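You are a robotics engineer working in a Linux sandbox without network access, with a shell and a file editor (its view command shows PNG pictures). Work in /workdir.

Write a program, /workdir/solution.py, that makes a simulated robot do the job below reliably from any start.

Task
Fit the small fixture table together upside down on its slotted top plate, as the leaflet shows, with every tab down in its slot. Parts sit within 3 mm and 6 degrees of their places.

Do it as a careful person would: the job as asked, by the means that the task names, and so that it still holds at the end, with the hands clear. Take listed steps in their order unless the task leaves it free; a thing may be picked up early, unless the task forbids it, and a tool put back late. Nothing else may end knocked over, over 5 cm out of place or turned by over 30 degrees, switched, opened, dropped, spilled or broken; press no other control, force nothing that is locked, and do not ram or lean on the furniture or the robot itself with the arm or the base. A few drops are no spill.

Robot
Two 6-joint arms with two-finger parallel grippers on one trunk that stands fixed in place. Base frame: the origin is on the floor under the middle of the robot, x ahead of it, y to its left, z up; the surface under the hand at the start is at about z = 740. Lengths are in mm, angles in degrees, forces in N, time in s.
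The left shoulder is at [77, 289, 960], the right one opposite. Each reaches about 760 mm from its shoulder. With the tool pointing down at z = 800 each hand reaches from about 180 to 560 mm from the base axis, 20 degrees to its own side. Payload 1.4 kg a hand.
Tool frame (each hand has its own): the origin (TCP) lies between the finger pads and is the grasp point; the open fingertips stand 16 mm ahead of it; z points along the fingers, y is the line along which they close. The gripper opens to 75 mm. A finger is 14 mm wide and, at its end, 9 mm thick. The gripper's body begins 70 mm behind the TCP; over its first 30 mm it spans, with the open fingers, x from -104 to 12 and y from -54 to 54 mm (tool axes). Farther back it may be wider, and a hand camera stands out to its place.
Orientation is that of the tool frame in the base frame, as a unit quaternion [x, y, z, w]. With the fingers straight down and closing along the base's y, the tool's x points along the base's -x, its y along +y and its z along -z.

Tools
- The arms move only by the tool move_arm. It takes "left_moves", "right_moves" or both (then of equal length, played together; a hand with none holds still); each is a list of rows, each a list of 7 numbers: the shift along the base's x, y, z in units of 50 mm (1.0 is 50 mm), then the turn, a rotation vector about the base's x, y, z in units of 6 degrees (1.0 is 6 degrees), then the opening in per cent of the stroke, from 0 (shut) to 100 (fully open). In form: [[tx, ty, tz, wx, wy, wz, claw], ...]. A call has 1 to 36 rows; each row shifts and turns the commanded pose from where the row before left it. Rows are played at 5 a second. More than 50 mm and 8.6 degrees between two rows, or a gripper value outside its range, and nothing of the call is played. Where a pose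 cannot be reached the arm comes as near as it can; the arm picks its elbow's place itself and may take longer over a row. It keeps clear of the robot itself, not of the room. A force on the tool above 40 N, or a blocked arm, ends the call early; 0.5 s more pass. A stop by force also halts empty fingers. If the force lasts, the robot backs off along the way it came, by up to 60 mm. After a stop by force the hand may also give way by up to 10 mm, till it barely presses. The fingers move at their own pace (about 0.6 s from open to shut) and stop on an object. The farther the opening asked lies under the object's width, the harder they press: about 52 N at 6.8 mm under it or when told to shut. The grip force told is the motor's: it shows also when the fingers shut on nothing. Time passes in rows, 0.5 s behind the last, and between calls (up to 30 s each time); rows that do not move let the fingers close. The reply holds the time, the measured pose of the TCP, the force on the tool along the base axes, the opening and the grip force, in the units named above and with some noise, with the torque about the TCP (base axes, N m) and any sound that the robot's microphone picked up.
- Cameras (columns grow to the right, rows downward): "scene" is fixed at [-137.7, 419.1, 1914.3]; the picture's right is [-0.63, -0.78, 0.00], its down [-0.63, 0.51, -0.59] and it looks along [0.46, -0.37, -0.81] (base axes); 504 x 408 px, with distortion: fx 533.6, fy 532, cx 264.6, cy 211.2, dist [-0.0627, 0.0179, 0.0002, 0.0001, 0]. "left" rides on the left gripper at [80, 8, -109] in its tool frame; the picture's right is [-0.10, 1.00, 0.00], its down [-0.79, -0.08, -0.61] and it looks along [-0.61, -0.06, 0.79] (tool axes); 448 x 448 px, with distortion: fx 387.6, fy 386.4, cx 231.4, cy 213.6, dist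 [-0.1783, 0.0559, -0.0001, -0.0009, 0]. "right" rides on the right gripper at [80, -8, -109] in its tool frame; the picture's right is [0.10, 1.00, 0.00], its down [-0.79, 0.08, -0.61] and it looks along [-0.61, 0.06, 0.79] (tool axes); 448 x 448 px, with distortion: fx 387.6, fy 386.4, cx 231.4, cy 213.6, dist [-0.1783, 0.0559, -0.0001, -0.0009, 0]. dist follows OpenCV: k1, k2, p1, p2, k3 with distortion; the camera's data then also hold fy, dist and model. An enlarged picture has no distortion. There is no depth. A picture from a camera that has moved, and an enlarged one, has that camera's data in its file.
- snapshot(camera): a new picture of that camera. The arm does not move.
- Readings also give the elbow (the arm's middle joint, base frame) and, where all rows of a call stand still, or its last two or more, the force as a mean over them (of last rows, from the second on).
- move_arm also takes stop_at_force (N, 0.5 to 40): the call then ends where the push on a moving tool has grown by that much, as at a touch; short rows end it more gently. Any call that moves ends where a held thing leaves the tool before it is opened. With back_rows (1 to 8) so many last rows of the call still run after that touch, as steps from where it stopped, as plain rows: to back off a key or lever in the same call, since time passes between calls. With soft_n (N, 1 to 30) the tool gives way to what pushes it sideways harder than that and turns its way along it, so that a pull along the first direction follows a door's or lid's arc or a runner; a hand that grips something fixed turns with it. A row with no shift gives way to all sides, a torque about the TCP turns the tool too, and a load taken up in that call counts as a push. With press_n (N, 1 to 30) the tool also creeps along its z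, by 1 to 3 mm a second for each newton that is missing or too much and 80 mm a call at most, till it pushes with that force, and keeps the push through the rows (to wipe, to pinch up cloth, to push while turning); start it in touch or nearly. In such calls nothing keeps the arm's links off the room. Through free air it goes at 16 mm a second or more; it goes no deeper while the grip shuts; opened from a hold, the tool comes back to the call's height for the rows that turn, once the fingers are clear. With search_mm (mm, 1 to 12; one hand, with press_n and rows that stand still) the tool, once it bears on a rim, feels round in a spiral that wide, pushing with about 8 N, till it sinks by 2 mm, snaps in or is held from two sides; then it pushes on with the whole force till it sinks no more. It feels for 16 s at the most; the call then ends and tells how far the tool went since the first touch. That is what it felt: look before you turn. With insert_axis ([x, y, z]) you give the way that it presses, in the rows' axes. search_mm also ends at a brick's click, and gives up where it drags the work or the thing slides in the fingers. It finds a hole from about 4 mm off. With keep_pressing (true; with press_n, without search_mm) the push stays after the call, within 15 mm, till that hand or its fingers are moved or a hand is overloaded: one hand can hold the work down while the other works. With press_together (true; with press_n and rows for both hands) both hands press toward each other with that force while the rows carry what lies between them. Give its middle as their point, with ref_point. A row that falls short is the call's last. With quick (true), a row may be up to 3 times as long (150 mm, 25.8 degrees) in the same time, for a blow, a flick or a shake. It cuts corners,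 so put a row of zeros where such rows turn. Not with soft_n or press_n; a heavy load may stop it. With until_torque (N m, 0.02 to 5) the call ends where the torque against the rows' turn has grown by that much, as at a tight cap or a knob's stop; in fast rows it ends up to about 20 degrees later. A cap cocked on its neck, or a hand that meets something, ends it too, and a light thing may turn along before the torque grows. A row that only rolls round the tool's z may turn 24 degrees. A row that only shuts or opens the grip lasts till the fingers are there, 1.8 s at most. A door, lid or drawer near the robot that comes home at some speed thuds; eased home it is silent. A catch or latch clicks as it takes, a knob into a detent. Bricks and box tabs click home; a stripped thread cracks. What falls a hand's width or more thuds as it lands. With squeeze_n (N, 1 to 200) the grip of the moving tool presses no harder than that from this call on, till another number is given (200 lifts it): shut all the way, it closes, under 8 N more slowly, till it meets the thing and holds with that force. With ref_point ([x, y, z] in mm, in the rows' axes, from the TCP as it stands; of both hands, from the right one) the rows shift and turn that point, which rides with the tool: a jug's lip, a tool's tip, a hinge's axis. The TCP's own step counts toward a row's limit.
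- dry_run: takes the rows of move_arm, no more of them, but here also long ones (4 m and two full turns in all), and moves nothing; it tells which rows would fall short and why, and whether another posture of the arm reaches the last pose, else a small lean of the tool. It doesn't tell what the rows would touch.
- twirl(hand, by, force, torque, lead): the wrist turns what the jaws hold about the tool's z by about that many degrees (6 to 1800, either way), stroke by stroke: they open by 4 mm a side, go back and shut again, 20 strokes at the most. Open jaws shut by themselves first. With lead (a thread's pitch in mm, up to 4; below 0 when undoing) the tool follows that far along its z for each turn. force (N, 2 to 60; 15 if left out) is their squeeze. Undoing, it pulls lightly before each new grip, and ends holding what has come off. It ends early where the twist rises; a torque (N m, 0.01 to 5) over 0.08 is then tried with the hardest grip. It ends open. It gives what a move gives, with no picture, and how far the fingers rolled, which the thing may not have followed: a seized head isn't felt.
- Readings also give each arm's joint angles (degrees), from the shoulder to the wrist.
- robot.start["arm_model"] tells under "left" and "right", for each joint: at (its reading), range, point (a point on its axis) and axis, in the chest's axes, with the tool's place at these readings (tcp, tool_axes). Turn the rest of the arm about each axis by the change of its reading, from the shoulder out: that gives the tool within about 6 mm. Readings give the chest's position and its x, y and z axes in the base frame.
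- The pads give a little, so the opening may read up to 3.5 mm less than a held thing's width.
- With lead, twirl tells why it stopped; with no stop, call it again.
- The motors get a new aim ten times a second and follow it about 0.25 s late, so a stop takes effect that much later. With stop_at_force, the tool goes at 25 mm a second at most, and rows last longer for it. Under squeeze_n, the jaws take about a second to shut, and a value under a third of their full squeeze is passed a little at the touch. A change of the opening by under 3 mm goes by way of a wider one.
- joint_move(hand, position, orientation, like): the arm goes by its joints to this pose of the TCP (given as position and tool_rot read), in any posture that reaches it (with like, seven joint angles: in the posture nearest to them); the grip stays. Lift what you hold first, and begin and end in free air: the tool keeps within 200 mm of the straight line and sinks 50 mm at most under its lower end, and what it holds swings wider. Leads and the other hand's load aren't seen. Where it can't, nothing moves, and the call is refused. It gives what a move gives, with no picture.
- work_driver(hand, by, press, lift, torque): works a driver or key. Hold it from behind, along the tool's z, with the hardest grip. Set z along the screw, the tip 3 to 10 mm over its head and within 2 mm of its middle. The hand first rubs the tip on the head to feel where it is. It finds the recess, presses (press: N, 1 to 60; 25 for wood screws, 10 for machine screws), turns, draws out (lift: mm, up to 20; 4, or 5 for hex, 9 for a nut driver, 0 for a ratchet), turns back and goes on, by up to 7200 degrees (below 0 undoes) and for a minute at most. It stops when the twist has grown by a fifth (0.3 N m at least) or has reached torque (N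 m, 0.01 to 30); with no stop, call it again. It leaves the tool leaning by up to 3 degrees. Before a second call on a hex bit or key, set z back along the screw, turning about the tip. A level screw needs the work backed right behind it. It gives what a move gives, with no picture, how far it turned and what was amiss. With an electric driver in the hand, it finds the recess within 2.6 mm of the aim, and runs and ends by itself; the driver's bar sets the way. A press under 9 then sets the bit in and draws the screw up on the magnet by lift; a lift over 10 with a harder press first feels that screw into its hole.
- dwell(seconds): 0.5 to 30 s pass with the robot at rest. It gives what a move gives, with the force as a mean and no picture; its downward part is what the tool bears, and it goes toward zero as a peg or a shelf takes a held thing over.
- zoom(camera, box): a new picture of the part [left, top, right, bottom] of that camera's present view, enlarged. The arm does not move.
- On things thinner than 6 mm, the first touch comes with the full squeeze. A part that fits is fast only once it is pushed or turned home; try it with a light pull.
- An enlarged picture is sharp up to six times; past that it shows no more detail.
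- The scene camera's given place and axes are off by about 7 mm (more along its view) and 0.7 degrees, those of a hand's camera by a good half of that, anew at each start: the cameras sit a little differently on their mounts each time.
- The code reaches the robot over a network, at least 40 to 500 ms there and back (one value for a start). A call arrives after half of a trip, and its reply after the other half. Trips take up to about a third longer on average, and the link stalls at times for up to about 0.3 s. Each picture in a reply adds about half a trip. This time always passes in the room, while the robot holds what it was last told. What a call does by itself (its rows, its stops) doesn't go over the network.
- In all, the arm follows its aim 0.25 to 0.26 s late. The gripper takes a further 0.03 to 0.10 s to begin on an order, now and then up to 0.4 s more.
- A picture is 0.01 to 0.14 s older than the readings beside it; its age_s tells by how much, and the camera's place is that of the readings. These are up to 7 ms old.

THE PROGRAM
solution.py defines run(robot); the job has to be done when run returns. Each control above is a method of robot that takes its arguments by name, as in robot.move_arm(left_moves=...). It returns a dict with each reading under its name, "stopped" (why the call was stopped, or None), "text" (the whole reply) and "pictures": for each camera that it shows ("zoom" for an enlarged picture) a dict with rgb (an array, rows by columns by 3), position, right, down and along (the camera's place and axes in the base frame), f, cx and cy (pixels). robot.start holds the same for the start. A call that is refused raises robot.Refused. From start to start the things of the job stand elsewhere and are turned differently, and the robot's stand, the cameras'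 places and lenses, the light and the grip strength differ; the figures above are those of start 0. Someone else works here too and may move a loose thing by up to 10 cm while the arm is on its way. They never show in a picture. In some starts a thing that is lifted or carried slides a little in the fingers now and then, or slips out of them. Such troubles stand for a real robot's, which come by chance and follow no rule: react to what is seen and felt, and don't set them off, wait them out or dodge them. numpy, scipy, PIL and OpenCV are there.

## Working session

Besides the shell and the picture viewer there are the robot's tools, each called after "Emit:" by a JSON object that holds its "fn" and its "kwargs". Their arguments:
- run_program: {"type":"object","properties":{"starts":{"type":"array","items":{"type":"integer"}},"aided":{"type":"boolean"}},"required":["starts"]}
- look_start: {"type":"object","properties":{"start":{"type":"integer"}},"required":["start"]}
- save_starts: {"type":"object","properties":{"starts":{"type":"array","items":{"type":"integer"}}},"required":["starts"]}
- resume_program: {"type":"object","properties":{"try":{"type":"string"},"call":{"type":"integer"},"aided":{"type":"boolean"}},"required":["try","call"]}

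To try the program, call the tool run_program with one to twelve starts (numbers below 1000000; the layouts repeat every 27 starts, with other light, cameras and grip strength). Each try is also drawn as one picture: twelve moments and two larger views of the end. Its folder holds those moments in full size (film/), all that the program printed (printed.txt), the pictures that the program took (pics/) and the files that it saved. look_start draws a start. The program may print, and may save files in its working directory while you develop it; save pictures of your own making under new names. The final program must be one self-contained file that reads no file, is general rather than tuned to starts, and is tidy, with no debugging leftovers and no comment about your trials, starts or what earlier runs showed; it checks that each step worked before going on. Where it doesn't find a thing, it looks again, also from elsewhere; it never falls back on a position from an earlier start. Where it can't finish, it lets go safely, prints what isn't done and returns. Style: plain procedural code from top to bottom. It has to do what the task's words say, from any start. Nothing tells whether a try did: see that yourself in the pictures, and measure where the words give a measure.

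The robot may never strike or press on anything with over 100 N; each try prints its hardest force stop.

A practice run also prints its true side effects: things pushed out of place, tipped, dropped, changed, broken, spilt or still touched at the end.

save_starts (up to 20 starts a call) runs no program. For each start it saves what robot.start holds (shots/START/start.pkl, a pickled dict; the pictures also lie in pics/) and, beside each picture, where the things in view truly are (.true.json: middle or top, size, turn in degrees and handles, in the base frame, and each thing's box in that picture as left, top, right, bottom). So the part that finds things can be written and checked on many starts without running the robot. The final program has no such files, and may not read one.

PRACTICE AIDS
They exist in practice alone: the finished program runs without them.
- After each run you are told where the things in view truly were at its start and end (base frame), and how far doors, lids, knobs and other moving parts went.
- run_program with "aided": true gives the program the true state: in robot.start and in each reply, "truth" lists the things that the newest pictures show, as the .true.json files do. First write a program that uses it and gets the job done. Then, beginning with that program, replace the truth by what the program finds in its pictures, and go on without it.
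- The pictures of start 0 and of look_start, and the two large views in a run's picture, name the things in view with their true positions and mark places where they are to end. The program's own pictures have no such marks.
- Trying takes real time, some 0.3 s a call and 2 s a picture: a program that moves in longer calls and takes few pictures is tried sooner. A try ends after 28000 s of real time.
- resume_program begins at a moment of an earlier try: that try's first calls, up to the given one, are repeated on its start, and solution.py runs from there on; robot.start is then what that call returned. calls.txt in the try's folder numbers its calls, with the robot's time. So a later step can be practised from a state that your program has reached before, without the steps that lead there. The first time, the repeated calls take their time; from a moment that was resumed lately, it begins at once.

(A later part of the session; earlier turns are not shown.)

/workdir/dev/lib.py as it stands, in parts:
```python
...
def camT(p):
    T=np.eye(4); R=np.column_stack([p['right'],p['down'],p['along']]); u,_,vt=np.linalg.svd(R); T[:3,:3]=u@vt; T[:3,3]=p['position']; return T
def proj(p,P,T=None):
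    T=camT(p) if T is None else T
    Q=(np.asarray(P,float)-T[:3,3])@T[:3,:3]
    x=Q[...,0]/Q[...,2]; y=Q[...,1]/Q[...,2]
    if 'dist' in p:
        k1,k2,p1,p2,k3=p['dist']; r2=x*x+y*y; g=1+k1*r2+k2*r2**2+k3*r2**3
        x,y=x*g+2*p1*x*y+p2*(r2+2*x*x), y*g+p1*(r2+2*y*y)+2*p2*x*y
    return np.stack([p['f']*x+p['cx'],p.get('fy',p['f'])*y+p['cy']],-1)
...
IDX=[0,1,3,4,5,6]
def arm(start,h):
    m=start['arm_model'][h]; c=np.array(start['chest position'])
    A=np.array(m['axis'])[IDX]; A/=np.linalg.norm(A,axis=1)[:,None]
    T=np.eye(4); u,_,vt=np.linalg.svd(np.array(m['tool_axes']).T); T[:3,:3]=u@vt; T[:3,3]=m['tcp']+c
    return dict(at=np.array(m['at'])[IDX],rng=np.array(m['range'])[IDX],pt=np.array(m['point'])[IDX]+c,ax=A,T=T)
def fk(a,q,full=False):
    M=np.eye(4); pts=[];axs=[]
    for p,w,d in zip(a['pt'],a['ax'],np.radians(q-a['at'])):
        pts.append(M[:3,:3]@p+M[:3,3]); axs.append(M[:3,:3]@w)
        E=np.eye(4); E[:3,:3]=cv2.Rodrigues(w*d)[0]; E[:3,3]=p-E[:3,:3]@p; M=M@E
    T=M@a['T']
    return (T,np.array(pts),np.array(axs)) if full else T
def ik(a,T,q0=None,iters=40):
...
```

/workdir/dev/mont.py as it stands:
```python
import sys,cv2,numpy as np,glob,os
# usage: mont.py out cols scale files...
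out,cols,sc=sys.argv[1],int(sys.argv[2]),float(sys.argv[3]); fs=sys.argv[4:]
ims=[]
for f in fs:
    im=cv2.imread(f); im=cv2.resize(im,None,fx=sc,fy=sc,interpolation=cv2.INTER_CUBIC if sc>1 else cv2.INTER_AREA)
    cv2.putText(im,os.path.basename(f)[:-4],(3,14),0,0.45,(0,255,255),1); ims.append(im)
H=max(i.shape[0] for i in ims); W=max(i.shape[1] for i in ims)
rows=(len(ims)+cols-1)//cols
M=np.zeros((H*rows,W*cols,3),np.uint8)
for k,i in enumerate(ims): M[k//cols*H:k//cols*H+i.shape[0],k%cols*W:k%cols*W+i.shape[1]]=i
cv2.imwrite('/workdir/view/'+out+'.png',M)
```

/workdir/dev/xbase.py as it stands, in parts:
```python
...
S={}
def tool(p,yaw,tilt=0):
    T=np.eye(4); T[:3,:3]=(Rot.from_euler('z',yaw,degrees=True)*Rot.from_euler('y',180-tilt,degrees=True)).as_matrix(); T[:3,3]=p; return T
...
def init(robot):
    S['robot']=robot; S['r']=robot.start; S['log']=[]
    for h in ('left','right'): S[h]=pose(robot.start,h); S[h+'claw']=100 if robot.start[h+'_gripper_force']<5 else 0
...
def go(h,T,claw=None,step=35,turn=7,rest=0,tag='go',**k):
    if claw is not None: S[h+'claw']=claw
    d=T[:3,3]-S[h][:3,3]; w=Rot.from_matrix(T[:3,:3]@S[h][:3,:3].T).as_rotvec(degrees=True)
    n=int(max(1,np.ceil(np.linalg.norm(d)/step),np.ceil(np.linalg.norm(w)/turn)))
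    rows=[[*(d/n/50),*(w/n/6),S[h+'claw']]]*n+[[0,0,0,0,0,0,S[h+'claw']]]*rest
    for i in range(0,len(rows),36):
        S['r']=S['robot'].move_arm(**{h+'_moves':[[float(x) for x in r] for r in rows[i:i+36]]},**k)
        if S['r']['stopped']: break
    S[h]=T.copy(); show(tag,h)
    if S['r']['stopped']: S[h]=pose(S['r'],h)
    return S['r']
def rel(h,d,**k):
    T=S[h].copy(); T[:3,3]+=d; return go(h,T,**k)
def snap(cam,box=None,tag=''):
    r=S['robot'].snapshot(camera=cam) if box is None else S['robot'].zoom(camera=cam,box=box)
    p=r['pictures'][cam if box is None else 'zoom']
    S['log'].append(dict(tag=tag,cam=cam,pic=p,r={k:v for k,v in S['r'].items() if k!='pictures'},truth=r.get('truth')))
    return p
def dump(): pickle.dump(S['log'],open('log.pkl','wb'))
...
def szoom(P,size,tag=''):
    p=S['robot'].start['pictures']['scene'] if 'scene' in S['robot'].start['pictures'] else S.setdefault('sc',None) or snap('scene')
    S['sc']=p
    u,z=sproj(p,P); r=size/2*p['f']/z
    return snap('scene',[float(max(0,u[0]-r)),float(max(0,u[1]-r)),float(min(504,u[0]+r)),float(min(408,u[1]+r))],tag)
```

Emit:
{"fn": "run_program", "kwargs": {"starts": [20]}}

```text
start 20: the program ran to its end; ended at 66 s after 52 calls; force stops 0; side effects: none; picture: runs/006_start20/film.png
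truly, at the start (base frame, mm): long rib middle [454.0, 307.0, 767.0], turned 0.0 degrees; long rib middle [454.0, 261.0, 767.0], turned 0.0 degrees; cross rib middle [494.0, -125.0, 767.0], turned 0.0 degrees; cross rib middle [494.0, -165.0, 767.0], turned 0.0 degrees; cross rib middle [494.0, -205.0, 767.0], turned 0.0 degrees; cross rib middle [494.0, -245.0, 767.0], turned 0.0 degrees; long apron middle [454.0, 399.0, 767.0], turned 0.0 degrees; long apron middle [454.0, 353.0, 767.0], turned 0.0 degrees; short apron middle [494.0, -285.0, 767.0], turned 0.0 degrees; short apron middle [494.0, -325.0, 767.0], turned 0.0 degrees; square leg middle [348.0, -172.0, 785.0], turned 145.0 degrees; square leg middle [341.0, -262.0, 785.0], turned -42.0 degrees; square leg middle [311.0, -26.0, 785.0], turned 113.0 degrees; square leg middle [273.0, -322.0, 785.0], turned -93.0 degrees; slotted top plate middle [439.0, 60.0, 743.0], turned -90.0 degrees; drive roll middle [359.0, -575.0, 746.0], turned -90.0 degrees
truly, at the end (base frame, mm): long rib middle [454.0, 307.0, 767.0], turned 0.0 degrees; long rib middle [454.0, 261.0, 767.0], turned 0.0 degrees; cross rib middle [494.0, -125.0, 767.0], turned 0.0 degrees; cross rib middle [494.0, -165.0, 767.0], turned 0.0 degrees; cross rib middle [494.0, -205.0, 767.0], turned 0.0 degrees; cross rib middle [494.0, -245.0, 767.0], turned 0.0 degrees; long apron middle [454.0, 399.0, 767.0], turned 0.0 degrees; long apron middle [454.0, 353.0, 767.0], turned 0.0 degrees; short apron middle [494.0, -285.0, 767.0], turned 0.0 degrees; short apron middle [494.0, -325.0, 767.0], turned 0.0 degrees; square leg middle [348.0, -172.0, 785.0], turned 145.0 degrees; square leg middle [341.0, -262.0, 785.0], turned -42.0 degrees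; square leg middle [311.0, -26.0, 785.0], turned 113.0 degrees; square leg middle [273.0, -322.0, 785.0], turned -93.0 degrees; slotted top plate middle [439.0, 60.0, 743.0], turned -90.0 degrees; drive roll middle [359.0, -575.0, 746.0], turned -90.0 degrees
go l 1.3 [299.4 248.7 950.2] err [-0.6 -1.3  0.2] [0.34 0.23 0.  ] F [6.3, -2.0, 2.6] w 74.8 0.1  
go l 3.9 [399.4  58.7 902.1] err [-0.6 -1.3  2.1] [-0.46 -0.46 -0.  ] F [-2.6, 1.7, -0.7] w 74.8 0.0  
go l 5.9 [399.2  58.8 843.1] err [-0.8 -1.2  3.1] [-0.34 -0.34 -0.  ] F [0.7, 0.1, 1.1] w 74.8 0.0  
go l 9.8 [330.6  61.4 948.1] err [ 0.6  1.4 -1.9] [ 0.11  0.34 -0.11] F [0.8, -0.5, 0.4] w 74.8 0.0  
go l 12.8 [379.6 151.6 882.7] err [-0.4  1.6  2.7] [ 0.06 -0.15  0.08] F [0.4, 0.6, -0.1] w 74.8 0.0  
go l 15.9 [440.3 100.9 880.8] err [0.3 0.9 0.8] [-0.24 -0.41  0.32] F [-1.4, 2.1, -0.9] w 74.8 0.0  
go l 17.8 [438.6 100.2 832. ] err [-1.4  0.2  2. ] [-0.16 -0.16  0.16] F [0.3, 0.5, 0.2] w 74.8 0.1  
go l 21.3 [398.3 130.1 858. ] err [-1.7  0.1 -2. ] [ 0.29  0.31 -0.14] F [2.2, -0.5, 0.1] w 74.8 0.0  
go l 23.5 [480.3 130.  859.1] err [ 0.3  0.  -0.9] [-0.08 -0.43 -0.05] F [-2.4, 1.2, 0.5] w 74.8 0.0  
go l 27.7 [398.1  60.7 862.3] err [-1.9  0.7  2.3] [-0.64 -0.28 -0.35] F [-0.7, 2.0, -0.6] w 74.8 0.1  
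go l 29.7 [376.5  22.  858.5] err [-3.5  2.  -1.5] [ 0.31  0.57 -0.27] F [2.1, -0.8, -0.9] w 74.8 0.1  
go l 33.6 [440.1  20.6 881.5] err [0.1 0.6 1.5] [ 0.24 -0.63 -0.55] F [-2.6, 1.1, -1.2] w 74.8 0.1  
go l 35.8 [437.4  32.3 887.2] err [ 37.4 -27.7 -12.8] [-5.31 -2.1  29.82] F [1.8, -0.2, -0.3] w 74.8 0.1  
go l 38.0 [419.   41.8 889.2] err [ 19.  -18.2 -10.8] [-8.92  2.2  28.04] F [3.8, -1.9, 0.6] w 74.8 0.0  
go l 40.8 [348.9 284.6 937.6] err [ 18.9 -15.4 -12.4] [-8.46  1.97 28.38] F [-3.3, -1.0, -0.9] w 74.8 0.1  
go r 44.4 [383.6 -59.8 932.1] err [3.6 0.2 2.1] [ 0.57 -0.23 -0.11] F [-2.7, -1.9, -0.3] w 74.8 0.1  
go r 46.6 [381.8  19.  900.9] err [ 1.8 -1.   0.9] [0.33 0.24 0.14] F [-2.0, -1.6, -0.4] w 74.8 0.0  
go r 48.8 [382.5  59.  856.9] err [ 2.5 -1.  -3.1] [-0.67  0.57  0.29] F [1.7, 1.7, 0.3] w 74.8 0.0  
go r 52.0 [400.6  -0.8 880.9] err [ 0.6 -0.8  0.9] [ 0.33 -0.3  -0.01] F [-0.2, 0.8, -0.3] w 74.8 0.0  
go r 55.1 [401.2  -1.3 877.9] err [ 1.2 -1.3 -2.1] [-0.1  -0.3  -0.27] F [1.6, 2.5, 0.8] w 74.8 0.1  
go r 57.0 [401.7  -0.2 832.5] err [ 1.7 -0.2  2.5] [ 0.22 -0.64 -0.14] F [0.8, 0.8, 1.2] w 74.8 0.1  
go r 62.6 [359.9   0.7 877. ] err [-0.1  0.7 -3. ] [0.23 0.23 0.8 ] F [-0.2, 0.7, -1.7] w 74.8 0.1  
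go r 65.4 [ 331.3 -249.7  947.2] err [ 1.3  0.3 -2.8] [-0.   -0.23  0.11] F [3.7, 0.4, 0.6] w 74.8 0.0
```

```bash
cd /workdir; python3 dev/mont.py a 5 0.68 $(ls runs/006*/pics/*_left.png runs/006*/pics/*_right.png | grep -v 000_)
```

```text
(no output)
```

View /workdir/view/a.png

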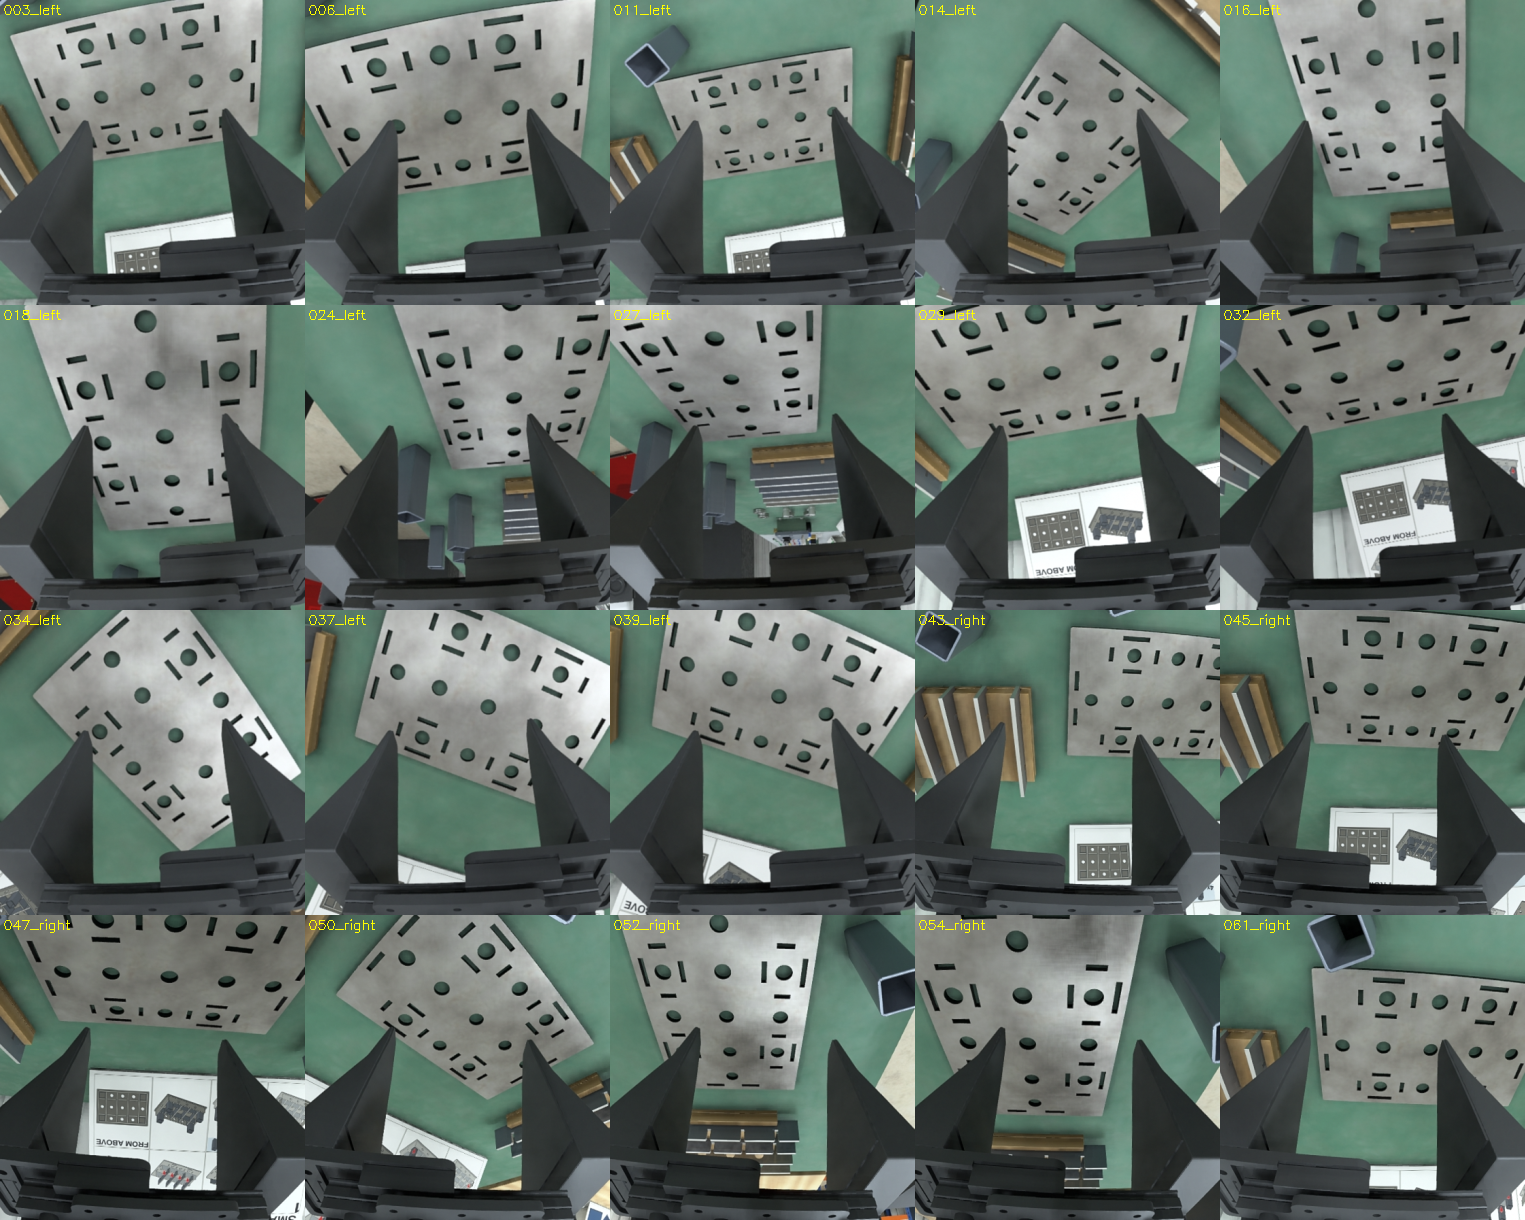

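```bash
cd /workdir; cat > dev/platefit.py <<'E'
import sys; sys.path.insert(0,'/workdir/dev')
from lib import *
from scipy.optimize import least_squares
from scipy.ndimage import map_coordinates, gaussian_filter
np.set_printoptions(precision=2,suppress=True,linewidth=170)
G0=dict(a1=26.25,a2=78.75,at=57.3,al=16.5,lx=38.6,ly=52.5,ll=22.5,px=76.1,py=52.5,pl=30.5,sy=116.1,sx=24,sl=24.5,w=5.4,hr=8,hx=57.3,hy=52.5,he=97.4,X=85,Y=125)
def geo(G):
    slots=[];holes=[]
    for s in(-1,1):
        for t in(-1,1):
            slots+= [(s*G['at'],t*G['a1'],G['al'],G['w']),(s*G['at'],t*G['a2'],G['al'],G['w']),(s*G['lx'],t*G['ly'],G['w'],G['ll']),(s*G['px'],t*G['py'],G['w'],G['pl']),(s*G['sx'],t*G['sy'],G['sl'],G['w'])]
        holes+=[(s*G['hx'],t*G['hy']) for t in(-1,0,1)]+[(0,s*G['hy']),(0,s*G['he'])]
    holes.append((0,0))
    P=[];N=[]
    for x,y,a,b in slots:
        for s in(-1,1):
            for t in np.linspace(-.35,.35,6) if b>a else (-.15,0,.15): P.append((x+s*a/2,y+t*b,0)); N.append((s,0,0))
            for t in np.linspace(-.35,.35,6) if a>b else (-.15,0,.15): P.append((x+t*a,y+s*b/2,0)); N.append((0,s,0))
    for x,y in holes:
        for t in np.arange(16)*np.pi/8: P.append((x+G['hr']*np.cos(t),y+G['hr']*np.sin(t),0)); N.append((np.cos(t),np.sin(t),0))
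    for s in(-1,1):
        for t in np.linspace(-.95,.95,30): P+= [(s*G['X'],t*G['Y'],0),(t*G['X'],s*G['Y'],0)]; N+=[(-s,0,0),(0,-s,0)]
    return np.array(P,float),np.array(N,float),np.array([s[:2]+(0,) for s in slots]+[h+(0,) for h in holes],float)
def pert(T,x):
    D=np.eye(4); D[:3,:3]=cv2.Rodrigues(np.radians(x[3:6]))[0]; D[:3,3]=x[:3]; return T@D
def samp(g,q): return map_coordinates(g,[q[...,1],q[...,0]],order=1,mode='nearest')
def meas(p,g,T,P,N,rng):
    u=proj(p,P,T); D=np.cross([0,0,1],N); t=proj(p,P+.1*D,T)-u; t/=np.linalg.norm(t,axis=1)[:,None]
    n=np.c_[t[:,1],-t[:,0]]; n*=np.sign(((proj(p,P+.1*N,T)-u)*n).sum(1))[:,None]
    s=np.arange(-rng,rng+.01,.25); v=np.mean([samp(g,u[:,None]+s[None,:,None]*n[:,None]+k*t[:,None]) for k in(-1,0,1)],0)
    d=np.gradient(gaussian_filter(v,(0,2)),axis=1)*4; k=np.clip(d.argmax(1),1,len(s)-2); i=np.arange(len(u))
    a,b,c=d[i,k-1],d[i,k],d[i,k+1]; off=s[k]+.25*np.clip(.5*(a-c)/(a-2*b+c-1e-9),-1,1)
    ok=(b>6)&(k>1)&(k<len(s)-2)&(u>4).all(1)&(u<443).all(1)
    return ok,u+off[:,None]*n,n
def fitplate(p,T0,G=G0,coarse=True,rngs=(6,4,3,2,2)):
    P,N,C=geo(G); g=p['rgb'][:,:,0].astype(np.float32); T=T0
    if coarse:
        bh=cv2.morphologyEx(g,cv2.MORPH_BLACKHAT,np.ones((31,31),np.uint8)); bh=cv2.GaussianBlur(bh,(0,0),2); best=(-1,)
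        for rz in np.arange(-5,5.1,1):
          for dz in (-8,0,8):
            for rx in np.arange(-7,7.1,.5):
                Ts=[pert(T0,[0,0,dz,rx,ry,rz]) for ry in np.arange(-7,7.1,.5)]
                u=np.array([proj(p,C,t) for t in Ts]); sc=map_coordinates(bh,[u[...,1],u[...,0]],order=0).sum(1)
                if sc.max()>best[0]: best=(sc.max(),Ts[sc.argmax()])
        T=best[1]
    for rng in rngs:
        ok,m,n=meas(p,g,T,P,N,rng)
        f=lambda x:((proj(p,P[ok],pert(T,x))-m[ok])*n[ok]).sum(1)
        r=least_squares(f,np.zeros(6),loss='cauchy',f_scale=.5); T=pert(T,r.x)
    return T,ok,m,n,np.median(np.abs(r.fun))
if __name__=='__main__':
    L=pickle.load(open(sys.argv[1],'rb')); O=np.array([float(sys.argv[2]),float(sys.argv[3]),746]); out=[]
    for e in L:
        p=e['pic']; T0=camT(p); T0[:3,3]-=O
        if e['tag']=='cal': T,ok,m,n,res=fitplate(p,T0); last=T@np.linalg.inv(T0)
        else: T,ok,m,n,res=fitplate(p,last@T0,coarse=False,rngs=(10,6,4,3))
        h=e['cam']; tcp=np.r_[np.array(e['r'][h+'_position'])-O,1]; E=T@np.linalg.inv(T0)
        print(e['tag'],h[0],ok.sum(),'%.2f'%res,'cam',T[:3,3]-T0[:3,3],'tcp',(E@tcp-tcp)[:3],'rot',Rot.from_matrix(E[:3,:3]).as_rotvec(degrees=True),np.array(e['r'][h+'_joint angles'])[IDX].round())
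        out.append(dict(e,T=T,T0=T0,ok=ok,m=m,n=n))
    pickle.dump(out,open('/tmp/fit.pkl','wb'))
E
time python3 dev/platefit.py runs/006*/log.pkl 439 60
```

```text
cal l 619 0.28 cam [6.72 9.46 1.23] tcp [ 2.   10.92 -2.27] rot [ 3.19  2.19 -3.38] [32. 42. 64. 73. 90. 32.]
cal l 578 0.32 cam [ 6.67 10.11  1.72] tcp [ 1.55 11.51 -2.02] rot [ 3.19  2.39 -3.47] [32. 45. 73. 61. 90. 32.]
geo l 113 0.44 cam [ 7.88 12.36  1.61] tcp [ 2.02 12.41 -2.53] rot [ 2.59  2.73 -3.63] [32. 45. 73. 61. 90. 32.]
geo l 107 0.45 cam [9.07 8.08 2.78] tcp [ 2.5  10.52 -1.99] rot [ 3.64  3.15 -3.41] [32. 45. 73. 61. 90. 32.]
geo l 96 0.38 cam [6.55 9.9  1.38] tcp [ 1.44 11.34 -2.35] rot [ 3.2   2.38 -3.46] [32. 45. 73. 61. 90. 32.]
cal l 578 0.25 cam [7.12 9.22 0.78] tcp [ 2.82 11.21 -2.34] rot [ 3.43  1.99 -3.45] [37. 28. 77. 76. 90. 37.]
cal l 530 0.30 cam [12.95  5.08  5.4 ] tcp [3.9  7.43 0.27] rot [ 2.75  2.64 -3.64] [ 27.  30.  90.  61.  90. -18.]
cal l 538 0.31 cam [15.01  0.72  1.81] tcp [ 6.07  7.13 -1.83] rot [ 3.    2.29 -3.33] [ 33.  43.  68.  68.  90. -57.]
cal l 508 0.32 cam [15.13  1.21  2.06] tcp [ 5.84  7.72 -1.56] rot [ 3.02  2.43 -3.39] [ 33.  45.  75.  59.  90. -57.]
geo l 89 0.47 cam [15.75  1.23  1.12] tcp [ 5.94  7.77 -2.45] rot [ 3.03  2.71 -3.37] [ 33.  45.  75.  59.  90. -57.]
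geo l 100 0.42 cam [15.21  1.35  2.29] tcp [ 5.75  7.91 -1.34] rot [ 3.04  2.46 -3.47] [ 33.  45.  75.  59.  90. -57.]
geo l 73 0.38 cam [14.57  2.31  1.05] tcp [ 5.48  8.14 -2.16] rot [ 2.68  2.33 -3.37] [ 33.  45.  75.  59.  90. -57.]
cal l 530 0.31 cam [12.48  1.03  0.45] tcp [ 3.55  5.41 -4.31] rot [ 2.67  1.79 -3.36] [ 25.  25. 102.  46.  72. -64.]
cal l 526 0.31 cam [10.83 -0.22 -0.78] tcp [ 2.76  2.51 -5.16] rot [ 2.18  1.63 -3.01] [ 17.  38.  82.  50.  61. -71.]
cal l 521 0.32 cam [ 5.38 12.85 -0.44] tcp [ 1.67 13.12 -5.81] rot [ 4.55  2.37 -3.02] [ 36.  28.  97.  38. 101.  34.]
cal l 515 0.34 cam [ 5.18 14.97 -3.04] tcp [ 2.78 14.39 -7.99] rot [ 5.57  1.92 -2.92] [ 46.  26. 103.  30. 111.  41.]
cal l 560 0.29 cam [-0.98  1.94 -5.96] tcp [-3.02  5.71 -5.5 ] rot [ 2.4   1.74 -3.56] [24. 50. 61. 71. 71. 84.]
cal l 574 0.31 cam [ 2.89  7.04 -3.16] tcp [-0.36  9.23 -4.39] rot [ 2.38  1.71 -3.26] [26. 58. 43. 82. 75. 54.]
cal l 576 0.31 cam [ 2.4   8.22 -3.12] tcp [-1.32 10.22 -5.27] rot [ 3.15  2.27 -3.34] [28. 41. 70. 64. 82. 56.]
cal r 496 0.16 cam [1.33 1.46 1.59] tcp [-1.33 -4.   -0.57] rot [-0.37  1.54 -3.45] [33. 39. 64. 77. 90. 33.]
cal r 597 0.20 cam [0.36 0.83 0.57] tcp [-2.26 -5.07 -2.32] rot [-0.27  1.72 -3.25] [43. 44. 61. 68. 96. 43.]
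cal r 528 0.23 cam [ 0.19 -1.63 -2.67] tcp [-1.26 -7.03 -6.13] rot [ 0.46  1.64 -2.75] [ 52.  40.  80.  42. 113.  48.]
cal r 602 0.23 cam [-4.84 -3.2   1.19] tcp [-4.53 -8.02 -2.23] rot [-0.82  2.13 -3.08] [41. 44. 66. 60. 89. -4.]
cal r 524 0.21 cam [ -4.58 -10.58   0.07] tcp [ -2.2  -12.81  -2.32] rot [-1.54  1.91 -3.32] [ 43.  44.  66.  63.  83. -47.]
cal r 500 0.22 cam [ -4.56 -10.4    0.18] tcp [ -2.23 -12.63  -2.21] rot [-1.53  1.9  -3.26] [ 43.  46.  73.  54.  83. -47.]
geo r 79 0.35 cam [-5.3  -9.91 -0.11] tcp [ -2.39 -12.37  -2.76] rot [-1.66  1.66 -3.38] [ 43.  46.  73.  54.  83. -47.]
geo r 87 0.44 cam [ -4.97 -10.43  -0.27] tcp [ -2.36 -12.6   -2.62] rot [-1.5   1.77 -3.3 ] [ 43.  46.  73.  54.  83. -47.]
geo r 182 0.41 cam [ -4.81 -10.63  -0.41] tcp [ -2.26 -12.7   -2.66] rot [-1.44  1.83 -3.32] [ 43.  46.  73.  54.  83. -47.]
cal r 517 0.20 cam [0.75 2.39 1.04] tcp [-1.9  -3.43 -1.14] rot [-0.74  1.54 -3.21] [41. 45. 66. 70. 90. 40.]
real	1m24.299s
user	1m23.509s
sys	0m0.442s
```

```bash
cd /workdir; export OMP_NUM_THREADS=1; cat > /tmp/t.py <<'E'
import sys; sys.path.insert(0,'/workdir/dev')
from platefit import *
F=pickle.load(open('/tmp/fit.pkl','rb'))
keys=[k for k in G0 if k not in('X',)]
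G=dict(G0)
for it in range(3):
    def f(x):
        g=dict(G); g.update(zip(keys,x[:len(keys)])); P,N,_=geo(g); b=x[len(keys):len(keys)+4]; r=[]
        for i,e in enumerate(F):
            ok=e['ok']; bias=b[(e['tag']=='geo')*2+(e['cam']=='left')]
            r.append(((proj(e['pic'],P[ok],pert(e['T'],x[len(keys)+4+6*i:][:6]))-e['m'][ok])*e['n'][ok]).sum(1)+bias)
        return np.concatenate(r+[[(g['Y']-125)*100]])
    x0=np.r_[[G[k] for k in keys],np.zeros(4+6*len(F))]
    r=least_squares(f,x0,loss='soft_l1',f_scale=.3,max_nfev=6)
    G.update(zip(keys,r.x)); print({k:round(float(v),2) for k,v in G.items()},r.x[len(keys):len(keys)+4],np.median(abs(r.fun)))
    P,N,_=geo(G)
    for i,e in enumerate(F):
        e['T']=pert(e['T'],r.x[len(keys)+4+6*i:][:6]); e['ok'],e['m'],e['n']=meas(e['pic'],e['pic']['rgb'][:,:,0].astype(np.float32),e['T'],P,N,2 if e['tag']=='cal' else 4)
pickle.dump(F,open('/tmp/fit2.pkl','wb'))
E
time python3 /tmp/t.py
```

```text
{'a1': 26.2, 'a2': 78.66, 'at': 57.32, 'al': 16.31, 'lx': 38.62, 'ly': 52.44, 'll': 22.32, 'px': 76.01, 'py': 52.43, 'pl': 30.4, 'sy': 116.06, 'sx': 24.03, 'sl': 24.38, 'w': 5.14, 'hr': 8.05, 'hx': 57.29, 'hy': 52.44, 'he': 97.37, 'X': 85.0, 'Y': 125.0} [-0.14 -0.24 -0.07 -0.16] 0.09466785594143233
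{'a1': 26.21, 'a2': 78.69, 'at': 57.36, 'al': 16.39, 'lx': 38.66, 'ly': 52.46, 'll': 22.42, 'px': 76.06, 'py': 52.44, 'pl': 30.47, 'sy': 116.13, 'sx': 24.05, 'sl': 24.45, 'w': 5.2, 'hr': 8.08, 'hx': 57.34, 'hy': 52.44, 'he': 97.39, 'X': 85.0, 'Y': 125.0} [-0.18 -0.28 -0.18 -0.23] 0.09306236106587906
{'a1': 26.22, 'a2': 78.67, 'at': 57.35, 'al': 16.4, 'lx': 38.65, 'ly': 52.45, 'll': 22.41, 'px': 76.06, 'py': 52.43, 'pl': 30.43, 'sy': 116.11, 'sx': 24.05, 'sl': 24.46, 'w': 5.21, 'hr': 8.08, 'hx': 57.33, 'hy': 52.44, 'he': 97.38, 'X': 85.0, 'Y': 125.0} [-0.18 -0.28 -0.18 -0.27] 0.09046512783634456
real	0m44.462s
user	0m42.680s
sys	0m1.154s
```

```bash
cd /workdir; export OMP_NUM_THREADS=1; sed -i "s/^G0=.*/G0=dict(a1=26.22,a2=78.67,at=57.35,al=16.4,lx=38.65,ly=52.45,ll=22.4,px=76.06,py=52.45,pl=30.4,sy=116.11,sx=24.05,sl=24.4,w=5.2,hr=8.05,hx=57.35,hy=52.45,he=97.39,X=85,Y=125)/" dev/platefit.py; cat > /tmp/t.py <<'E'
import sys; sys.path.insert(0,'/workdir/dev')
from platefit import *
F=pickle.load(open('/tmp/fit2.pkl','rb'))
s=pickle.load(open('/workdir/shots/20/start.pkl','rb')); O=np.array([439,60,746.])
def pose(r,h):
    T=np.eye(4); T[:3,:3]=Rot.from_quat(r[h+'_tool_rot']).as_matrix(); T[:3,3]=r[h+'_position']; return T
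for h in('left','right'):
    a=arm(s,h); E=[e for e in F if e['cam']==h and e['tag']=='cal']
    sg=1 if h=='left' else -1
    C=np.eye(4); C[:3,:3]=np.array([[-.098*sg,.995,0],[-.787,-.0775*sg,-.612],[-.609,-.06*sg,.791]]).T; u,_,vt=np.linalg.svd(C[:3,:3]); C[:3,:3]=u@vt; C[:3,3]=[80,7.9*sg,-109.7]
    Q=[];W=[]
    for e in E:
        T0=e['T0'].copy(); T0[:3,3]+=O
        q=ik(a,T0@np.linalg.inv(C),np.array(e['r'][h+'_joint angles'])[IDX]); Q.append(q)
        T,p,w=fk(a,q,True); com=(T@[-44,0,-120,1])[:3]
        W.append((np.cross(com-p,[0,0,-1])*w).sum(1)/400)
    for mode in (0,1,2):
        def f(x):
            r=[]
            for e,q,w in zip(E,Q,W):
                T=pert(fk(a,q+x[:6]+(x[12:18]*w if mode else 0))@C,x[6:12]); Tm=e['T'].copy(); Tm[:3,3]+=O
                if mode==2: T=pert(np.eye(4),x[18:24])@T
                D=np.linalg.inv(T)@Tm; r+=[*(D@[0,0,135,1])[:3]-[0,0,135],*Rot.from_matrix(D[:3,:3]).as_rotvec(degrees=True)*3]
            return np.r_[r,x[6:9]/5,x[9:12]/.5,x[12:18]/3,x[18:21]/5,x[21:]/.5]
        r=least_squares(f,np.zeros(24)); print(h,mode,r.x); R=r.fun[:6*len(E)].reshape(-1,6)/[1,1,1,3,3,3]; print('  rms',R.std(0))
        if mode==1: print(R)
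E
time python3 /tmp/t.py
```

```text
left 0 [-0.3   2.8  -3.63  4.29  1.35 -3.81  1.16  0.64  0.08  0.03  0.07  0.02  0.    0.    0.    0.    0.    0.    0.    0.    0.    0.    0.    0.  ]
  rms [2.35 2.25 1.48 0.17 0.27 0.24]
left 1 [-0.28  5.49 -7.41  4.81  1.52 -3.75  1.04 -0.59  1.37 -0.06  0.01 -0.02 -0.   -2.43  4.91  5.67 -4.65  0.01  0.    0.    0.    0.    0.    0.  ]
  rms [1.5  1.28 0.94 0.19 0.34 0.21]
[[-0.44  1.38  0.77  0.12  0.15  0.  ]
 [ 0.57  0.01 -0.53  0.39  0.16  0.11]
 [ 0.87 -0.52  0.62 -0.1   0.15  0.04]
 [-1.44  0.42 -0.99 -0.05 -0.15  0.06]
 [ 2.1  -0.38 -0.45 -0.01 -0.05 -0.22]
 [ 0.6  -0.99 -1.38  0.07 -0.28 -0.32]
 [-1.35  0.15 -0.63  0.01 -0.13  0.23]
 [ 1.2   2.25  1.94  0.03 -0.23 -0.04]
 [ 1.17 -0.44 -0.01 -0.33 -0.39 -0.26]
 [ 2.11 -2.29  0.14 -0.35 -0.62 -0.28]
 [-2.01 -1.76 -0.89 -0.12  0.52  0.44]
 [-2.73  2.05  1.5   0.09  0.58  0.06]
 [-0.6   0.09 -0.05  0.19  0.28  0.17]]
left 2 [-0.39  0.36 -1.11  2.99  1.15 -3.63  1.78 -1.16  0.63 -0.2   0.02 -0.03 -0.   -0.19  2.07  1.71 -0.34  0.    6.28  3.8  -0.56  0.5   0.19 -0.29]
  rms [0.37 0.71 0.38 0.1  0.14 0.1 ]
right 0 [-0.94  0.67  0.08  0.81 -0.02  2.41  1.09  0.6  -4.62  0.41  0.31  0.21  0.    0.    0.    0.    0.    0.    0.    0.    0.    0.    0.    0.  ]
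  rms [0.81 0.61 0.4  0.15 0.1  0.1 ]
right 1 [-0.93  0.33 -1.46  0.99  0.01  2.44  1.09 -0.27 -3.65  0.42  0.32  0.22 -0.    0.25  2.05  1.67  0.72  0.    0.    0.    0.    0.    0.    0.  ]
  rms [0.6  0.53 0.38 0.07 0.12 0.13]
[[ 0.03  0.93  0.43 -0.13 -0.15  0.07]
 [-0.18 -0.26 -0.47  0.07  0.02  0.02]
 [-0.97 -0.56  0.6   0.08  0.25  0.25]
 [ 0.98  0.55 -0.11  0.02  0.12 -0.1 ]
 [-0.18 -0.13 -0.42  0.08 -0.05  0.05]
 [-0.32  0.09 -0.26  0.08 -0.    0.01]
 [ 0.68 -0.63  0.08 -0.02 -0.06 -0.2 ]]
right 2 [-0.33 -1.1  -0.45  0.84  0.11  3.12  1.06 -1.72 -2.67  0.41  0.23  0.15 -0.    0.7   1.99  1.97  0.54  0.    2.59 -2.03  0.17  0.01  0.17  0.11]
  rms [0.51 0.48 0.34 0.07 0.07 0.09]
real	0m8.834s
user	0m8.521s
sys	0m0.187s
```

```bash
cd /workdir; python3 - <<'E'
src=open('/workdir/dev/lib.py').read()
k=src[src.index('IDX=['):src.index('def tool(')]
open('/workdir/dev/xkin.py','w').write(k+'''
def pert(T,x):
    D=np.eye(4); D[:3,:3]=cv2.Rodrigues(np.radians(np.array(x[3:6],float)))[0]; D[:3,3]=x[:3]; return T@D
CAL=dict(left=np.array([-0.39,0.36,-1.11,2.99,1.15,-3.63,1.78,-1.16,0.63,-0.2,0.02,-0.03,0,-0.19,2.07,1.71,-0.34,0,6.28,3.8,-0.56,0.5,0.19,-0.29]),
 right=np.array([-0.33,-1.1,-0.45,0.84,0.11,3.12,1.06,-1.72,-2.67,0.41,0.23,0.15,0,0.7,1.99,1.97,0.54,0,2.59,-2.03,0.17,0.01,0.17,0.11]))
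def truepose(h,Tr):
    a=S['arm'][h]; x=CAL[h]; q=ik(a,Tr); T,p,w=fk(a,q,True); com=(T@[-44,0,-120,1])[:3]
    W=(np.cross(com-p,[0,0,-1])*w).sum(1)/400
    return pert(np.eye(4),x[18:24])@fk(a,q+x[:6]+x[12:18]*W)
def cmd(h,T):
    Tr=T.copy()
    for _ in range(4): Tr=Tr@np.linalg.inv(truepose(h,Tr))@T
    return Tr
def tgo(h,T,**k): return go(h,cmd(h,T),**k)
''')
E
cat > /tmp/x.py <<'E'
def run(robot):
    init(robot); S['arm']={h:arm(pickle.loads(pickle.dumps(robot.start)),h) for h in('left','right')}
    go('left',tool([330,300,950],0))
    for x,y,z,tl in((400,330,930,0),(454,261,860,0),(454,261,820,0)):
        tgo('left',tool([x,y,z],0,tl),rest=2,claw=100 if z>900 else 35); snap('left',tag='rack')
    tgo('left',tool([454,261,780],0,0),rest=3,step=15); snap('left',tag='rack')
    rel('left',[0,0,0],claw=0,rest=4); snap('left',tag='grip'); szoom([440,261,830],250)
    rel('left',[0,0,60],rest=2,step=10); snap('left',tag='held')
    snap('left',[170,0,320,150],tag='held');snap('left',[200,90,290,180],tag='held')
    tgo('left',tool([454,140,860],0,0),rest=2); snap('left',tag='held')
    tgo('right',tool([420,-200,950],0,0),rest=2); snap('right',tag='rack')
    tgo('right',tool([454,-60,900],60,30),rest=2)
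    tgo('right',tool([454,-10,880],90,45),rest=2); snap('right',tag='side')
    for b in([20,20,170,170],[150,20,300,170],[280,20,430,170]): snap('right',b,tag='side')
    szoom([440,140,900],350)
    dump()
E
cat dev/xbase.py dev/xkin.py /tmp/x.py > solution.py
```

```text
(no output)
```

Emit:
{"fn": "run_program", "kwargs": {"starts": [20]}}

```text
start 20: the program ran to its end; ended at 30 s after 27 calls; force stops 0; side effects: ft rib1 is still touched; picture: runs/007_start20/film.png
truly, at the start (base frame, mm): long rib middle [454.0, 307.0, 767.0], turned 0.0 degrees; long rib middle [454.0, 261.0, 767.0], turned 0.0 degrees; cross rib middle [494.0, -125.0, 767.0], turned 0.0 degrees; cross rib middle [494.0, -165.0, 767.0], turned 0.0 degrees; cross rib middle [494.0, -205.0, 767.0], turned 0.0 degrees; cross rib middle [494.0, -245.0, 767.0], turned 0.0 degrees; long apron middle [454.0, 399.0, 767.0], turned 0.0 degrees; long apron middle [454.0, 353.0, 767.0], turned 0.0 degrees; short apron middle [494.0, -285.0, 767.0], turned 0.0 degrees; short apron middle [494.0, -325.0, 767.0], turned 0.0 degrees; square leg middle [348.0, -172.0, 785.0], turned 145.0 degrees; square leg middle [341.0, -262.0, 785.0], turned -42.0 degrees; square leg middle [311.0, -26.0, 785.0], turned 113.0 degrees; square leg middle [273.0, -322.0, 785.0], turned -93.0 degrees; slotted top plate middle [439.0, 60.0, 743.0], turned -90.0 degrees; drive roll middle [359.0, -575.0, 746.0], turned -90.0 degrees
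truly, at the end (base frame, mm): long rib middle [454.0, 307.0, 767.0], turned 0.0 degrees; long rib middle [452.0, 137.0, 841.0], turned 0.0 degrees; cross rib middle [494.0, -125.0, 767.0], turned 0.0 degrees; cross rib middle [494.0, -165.0, 767.0], turned 0.0 degrees; cross rib middle [494.0, -205.0, 767.0], turned 0.0 degrees; cross rib middle [494.0, -245.0, 767.0], turned 0.0 degrees; long apron middle [454.0, 399.0, 767.0], turned 0.0 degrees; long apron middle [454.0, 353.0, 767.0], turned 0.0 degrees; short apron middle [494.0, -285.0, 767.0], turned 0.0 degrees; short apron middle [494.0, -325.0, 767.0], turned 0.0 degrees; square leg middle [348.0, -172.0, 785.0], turned 145.0 degrees; square leg middle [341.0, -262.0, 785.0], turned -42.0 degrees; square leg middle [311.0, -26.0, 785.0], turned 113.0 degrees; square leg middle [273.0, -322.0, 785.0], turned -93.0 degrees; slotted top plate middle [439.0, 60.0, 743.0], turned -90.0 degrees; leaflet middle [768.0, 156.0, 873.0], turned -88.0 degrees
go l 1.5 [328.1 300.  950.6] err [-1.9  0.   0.6] [0.46 0.46 0.23] F [7.2, -0.5, 2.1] w 74.8 0.1  
go l 3.3 [400.9 328.3 929.8] err [-2.56 -0.97  0.8 ] [ 0.29 -0.1  -0.14] F [-1.6, -0.7, -0.3] w 74.8 0.0  
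go l 5.7 [454.5 255.3 859.9] err [-2.62 -1.82  0.06] [-0.03 -0.27 -0.15] F [-2.3, 0.9, 0.2] w 26.1 0.1  
go l 7.7 [457.2 255.1 821.2] err [ 0.07 -1.67  1.59] [-0.14 -0.56 -0.04] F [-1.3, 1.1, 0.3] w 26.1 0.1  
go l 10.2 [458.5 255.5 781.3] err [ 1.5  -0.93  1.95] [-0.15 -0.63 -0.03] F [0.1, -0.2, 0.9] w 26.1 0.1  
go l 12.6 [458.  258.7 780.8] err [1.   2.27 1.45] [ 0.31 -0.28 -0.14] F [-1.4, 0.4, 2.1] w 3.9 50.9  
go l 15.9 [454.2 258.2 826.2] err [ -2.8    1.77 -13.15] [ 0.39  0.76 -0.16] F [0.6, 0.5, -3.7] w 3.9 51.3  
go l 19.0 [455.1 131.3 857.5] err [-0.15 -1.33 -3.93] [-0.02 -0.32 -0.26] F [-3.0, 1.2, -2.6] w 3.9 50.8  
go r 22.4 [ 420.7 -197.6  949.2] err [ 0.44 -0.69 -1.85] [ 0.32 -0.45 -0.01] F [-2.2, -0.8, 0.0] w 74.8 0.1  
go r 26.0 [458.2 -54.8 910.3] err [ 0.78 -2.17  4.43] [-0.27 -0.15 -0.32] F [0.1, 0.1, 0.8] w 74.8 0.0  
go r 28.2 [454.2  -1.1 889.4] err [-2.72  0.88  3.75] [-0.13 -0.08 -0.34] F [-2.2, -0.4, 0.4] w 74.8 0.0
```

```bash
cd /workdir; python3 dev/mont.py a 4 0.8 $(ls runs/007*/pics/*.png | grep -v 000_)
```

```text
(no output)
```

View /workdir/view/a.png

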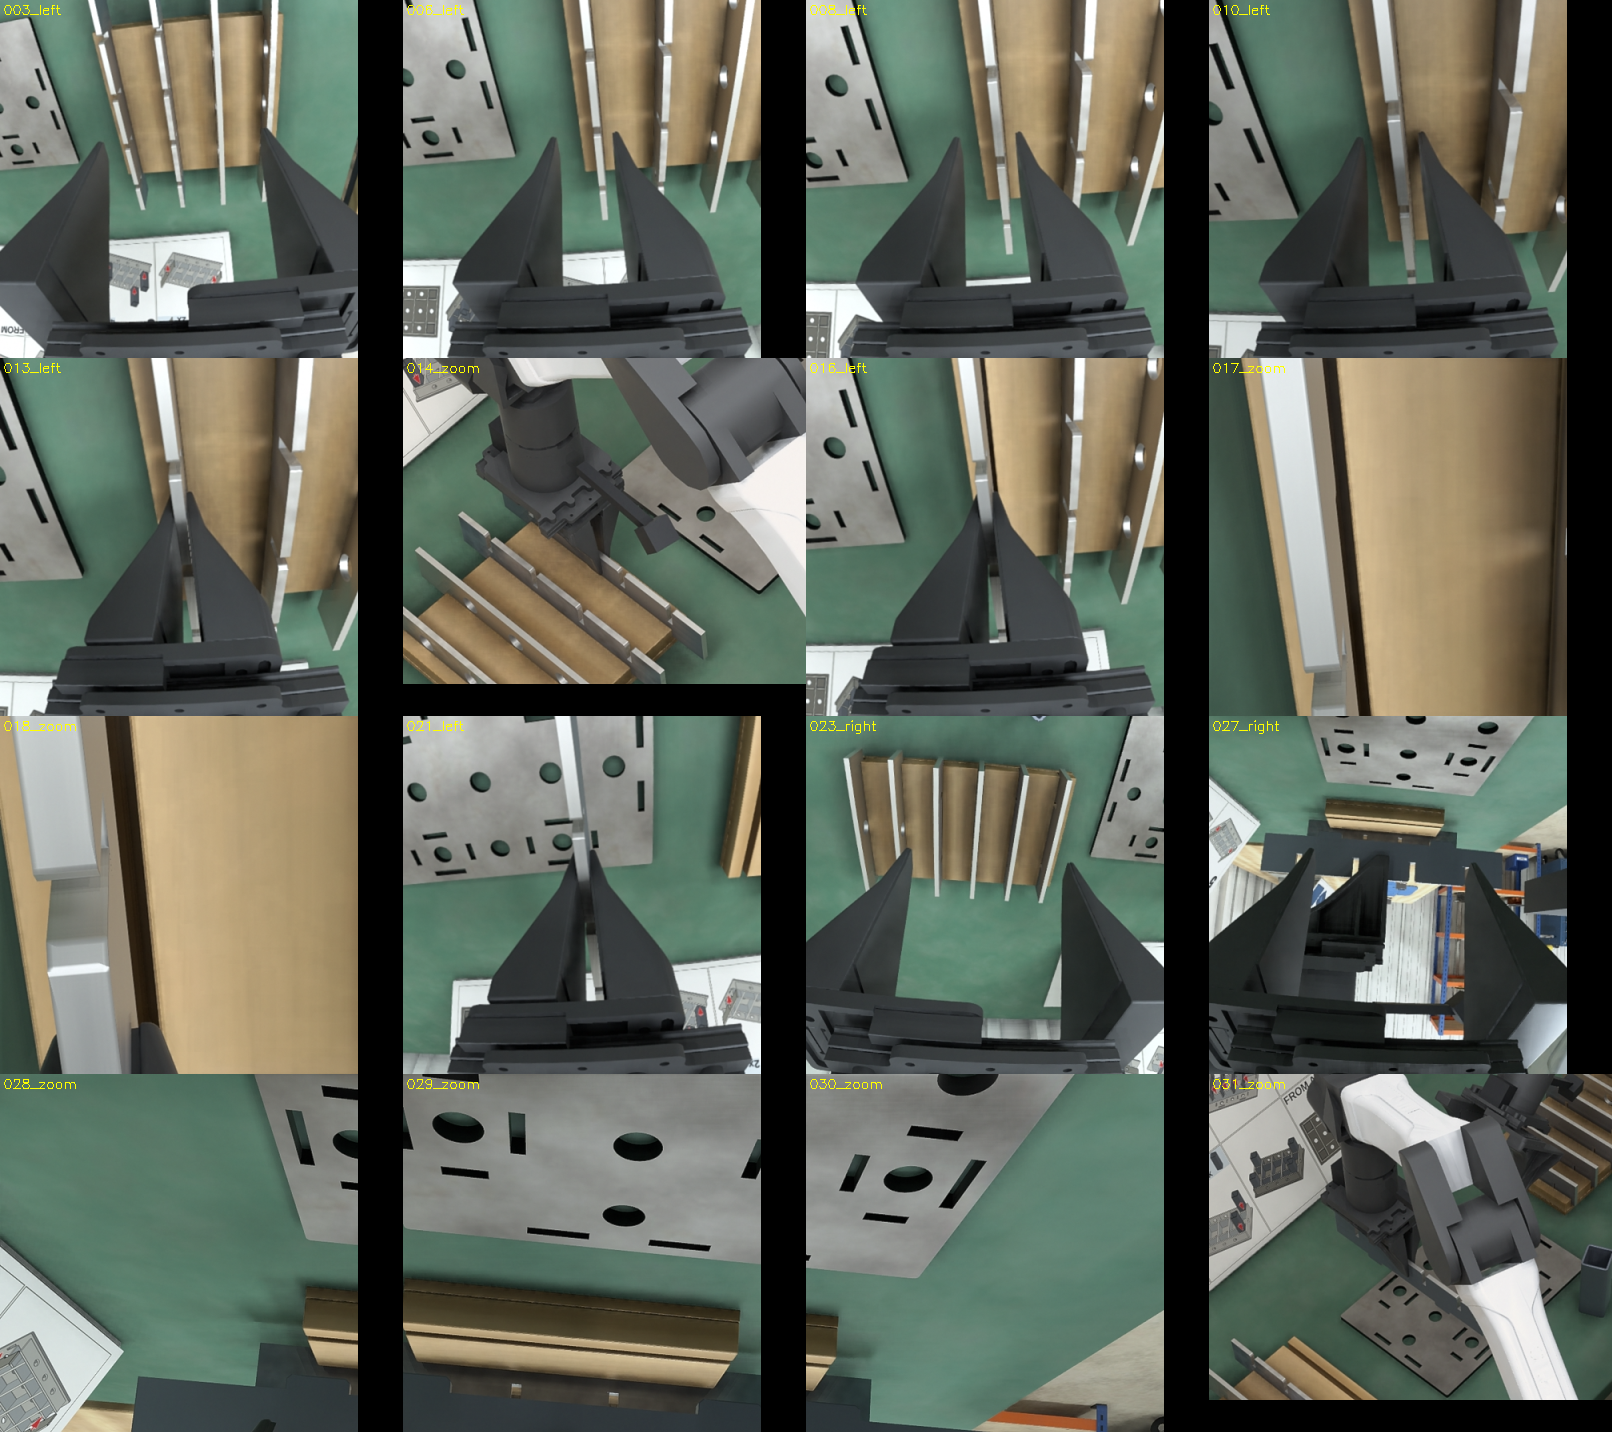

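```bash
cd /workdir; cat > /tmp/x.py <<'E'
def zat(h,P,size,tag=''):
    T=truepose(h,pose(S['r'],h)); sg=1 if h=='left' else -1
    C=np.eye(4); C[:3,:3]=np.array([[-.098*sg,.995,0],[-.787,-.0775*sg,-.612],[-.609,-.06*sg,.791]]).T; C[:3,3]=[80,7.9*sg,-109.7]; T=T@C
    Q=(np.array(P)-T[:3,3])@T[:3,:3]; x=Q[:2]/Q[2]; u=387*x*(1-.178*x@x)+[231.4,213.6]; r=size/2*387/Q[2]
    return snap(h,[float(v) for v in np.clip([u[0]-r,u[1]-r,u[0]+r,u[1]+r],0,448)],tag)
def run(robot):
    init(robot); S['arm']={h:arm(robot.start,h) for h in('left','right')}
    go('left',tool([330,300,950],0))
    for y,nm in((261,'lrib'),(353,'lapr')):
        tgo('left',tool([454,y,860],0,0),claw=35)
        tgo('left',tool([454,y,780],0,0),rest=3,step=15)
        rel('left',[0,0,0],claw=0,rest=4)
        rel('left',[0,0,100],rest=2,step=10)
        tgo('left',tool([454,140,900],0,0),rest=5)
        tgo('right',tool([420,-200,950],0,0),rest=2)
        tgo('right',tool([454,-50,930],80,35),rest=2); snap('right',tag=nm)
        zat('right',[454,140,885],250,nm); zat('right',[400,140,880],60,nm); zat('right',[370,140,880],70,nm)
        tgo('right',tool([420,-200,950],0,0),rest=2)
        tgo('left',tool([454,y,860],0,0),rest=5); tgo('left',tool([454,y,800],0,0),rest=5); tgo('left',tool([454,y,780],0,0),step=4,rest=2); rel('left',[0,0,0],claw=35,rest=2); rel('left',[0,0,100])
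    go('left',tool([330,300,950],0),claw=100)
    for y,nm in((-125,'crib'),(-285,'sapr')):
        tgo('right',tool([494,y,860],0,15),claw=35)
        tgo('right',tool([494,y,780],0,15),rest=3,step=15); snap('right',tag=nm)
        rel('right',[0,0,0],claw=0,rest=4)
        rel('right',[0,0,100],rest=2,step=10)
        tgo('right',tool([454,-20,900],0,15),rest=5); snap('right',tag=nm)
        tgo('left',tool([454,160,930],-80,35),rest=2); snap('left',tag=nm)
        zat('left',[454,-20,885],180,nm); zat('left',[410,-20,880],65,nm)
        go('left',tool([330,300,950],0))
        tgo('right',tool([494,y,860],0,15),rest=5); tgo('right',tool([494,y,800],0,15),rest=5); tgo('right',tool([494,y,780],0,15),step=4,rest=2); rel('right',[0,0,0],claw=35,rest=2); rel('right',[0,0,100])
    dump()
E
cat dev/xbase.py dev/xkin.py /tmp/x.py | sed "s/S\[h\]=T.copy(); show(tag,h)/S[h]=T.copy()\n    if S['r']['stopped'] or tag!='go': show(tag,h)/" > solution.py;  sed -i "s/S\[h\]=T.copy(); show(tag,h)/S[h]=T.copy()\n    if S['r']['stopped'] or tag!='go': show(tag,h)/" dev/xbase.py
```

```text
(no output)
```

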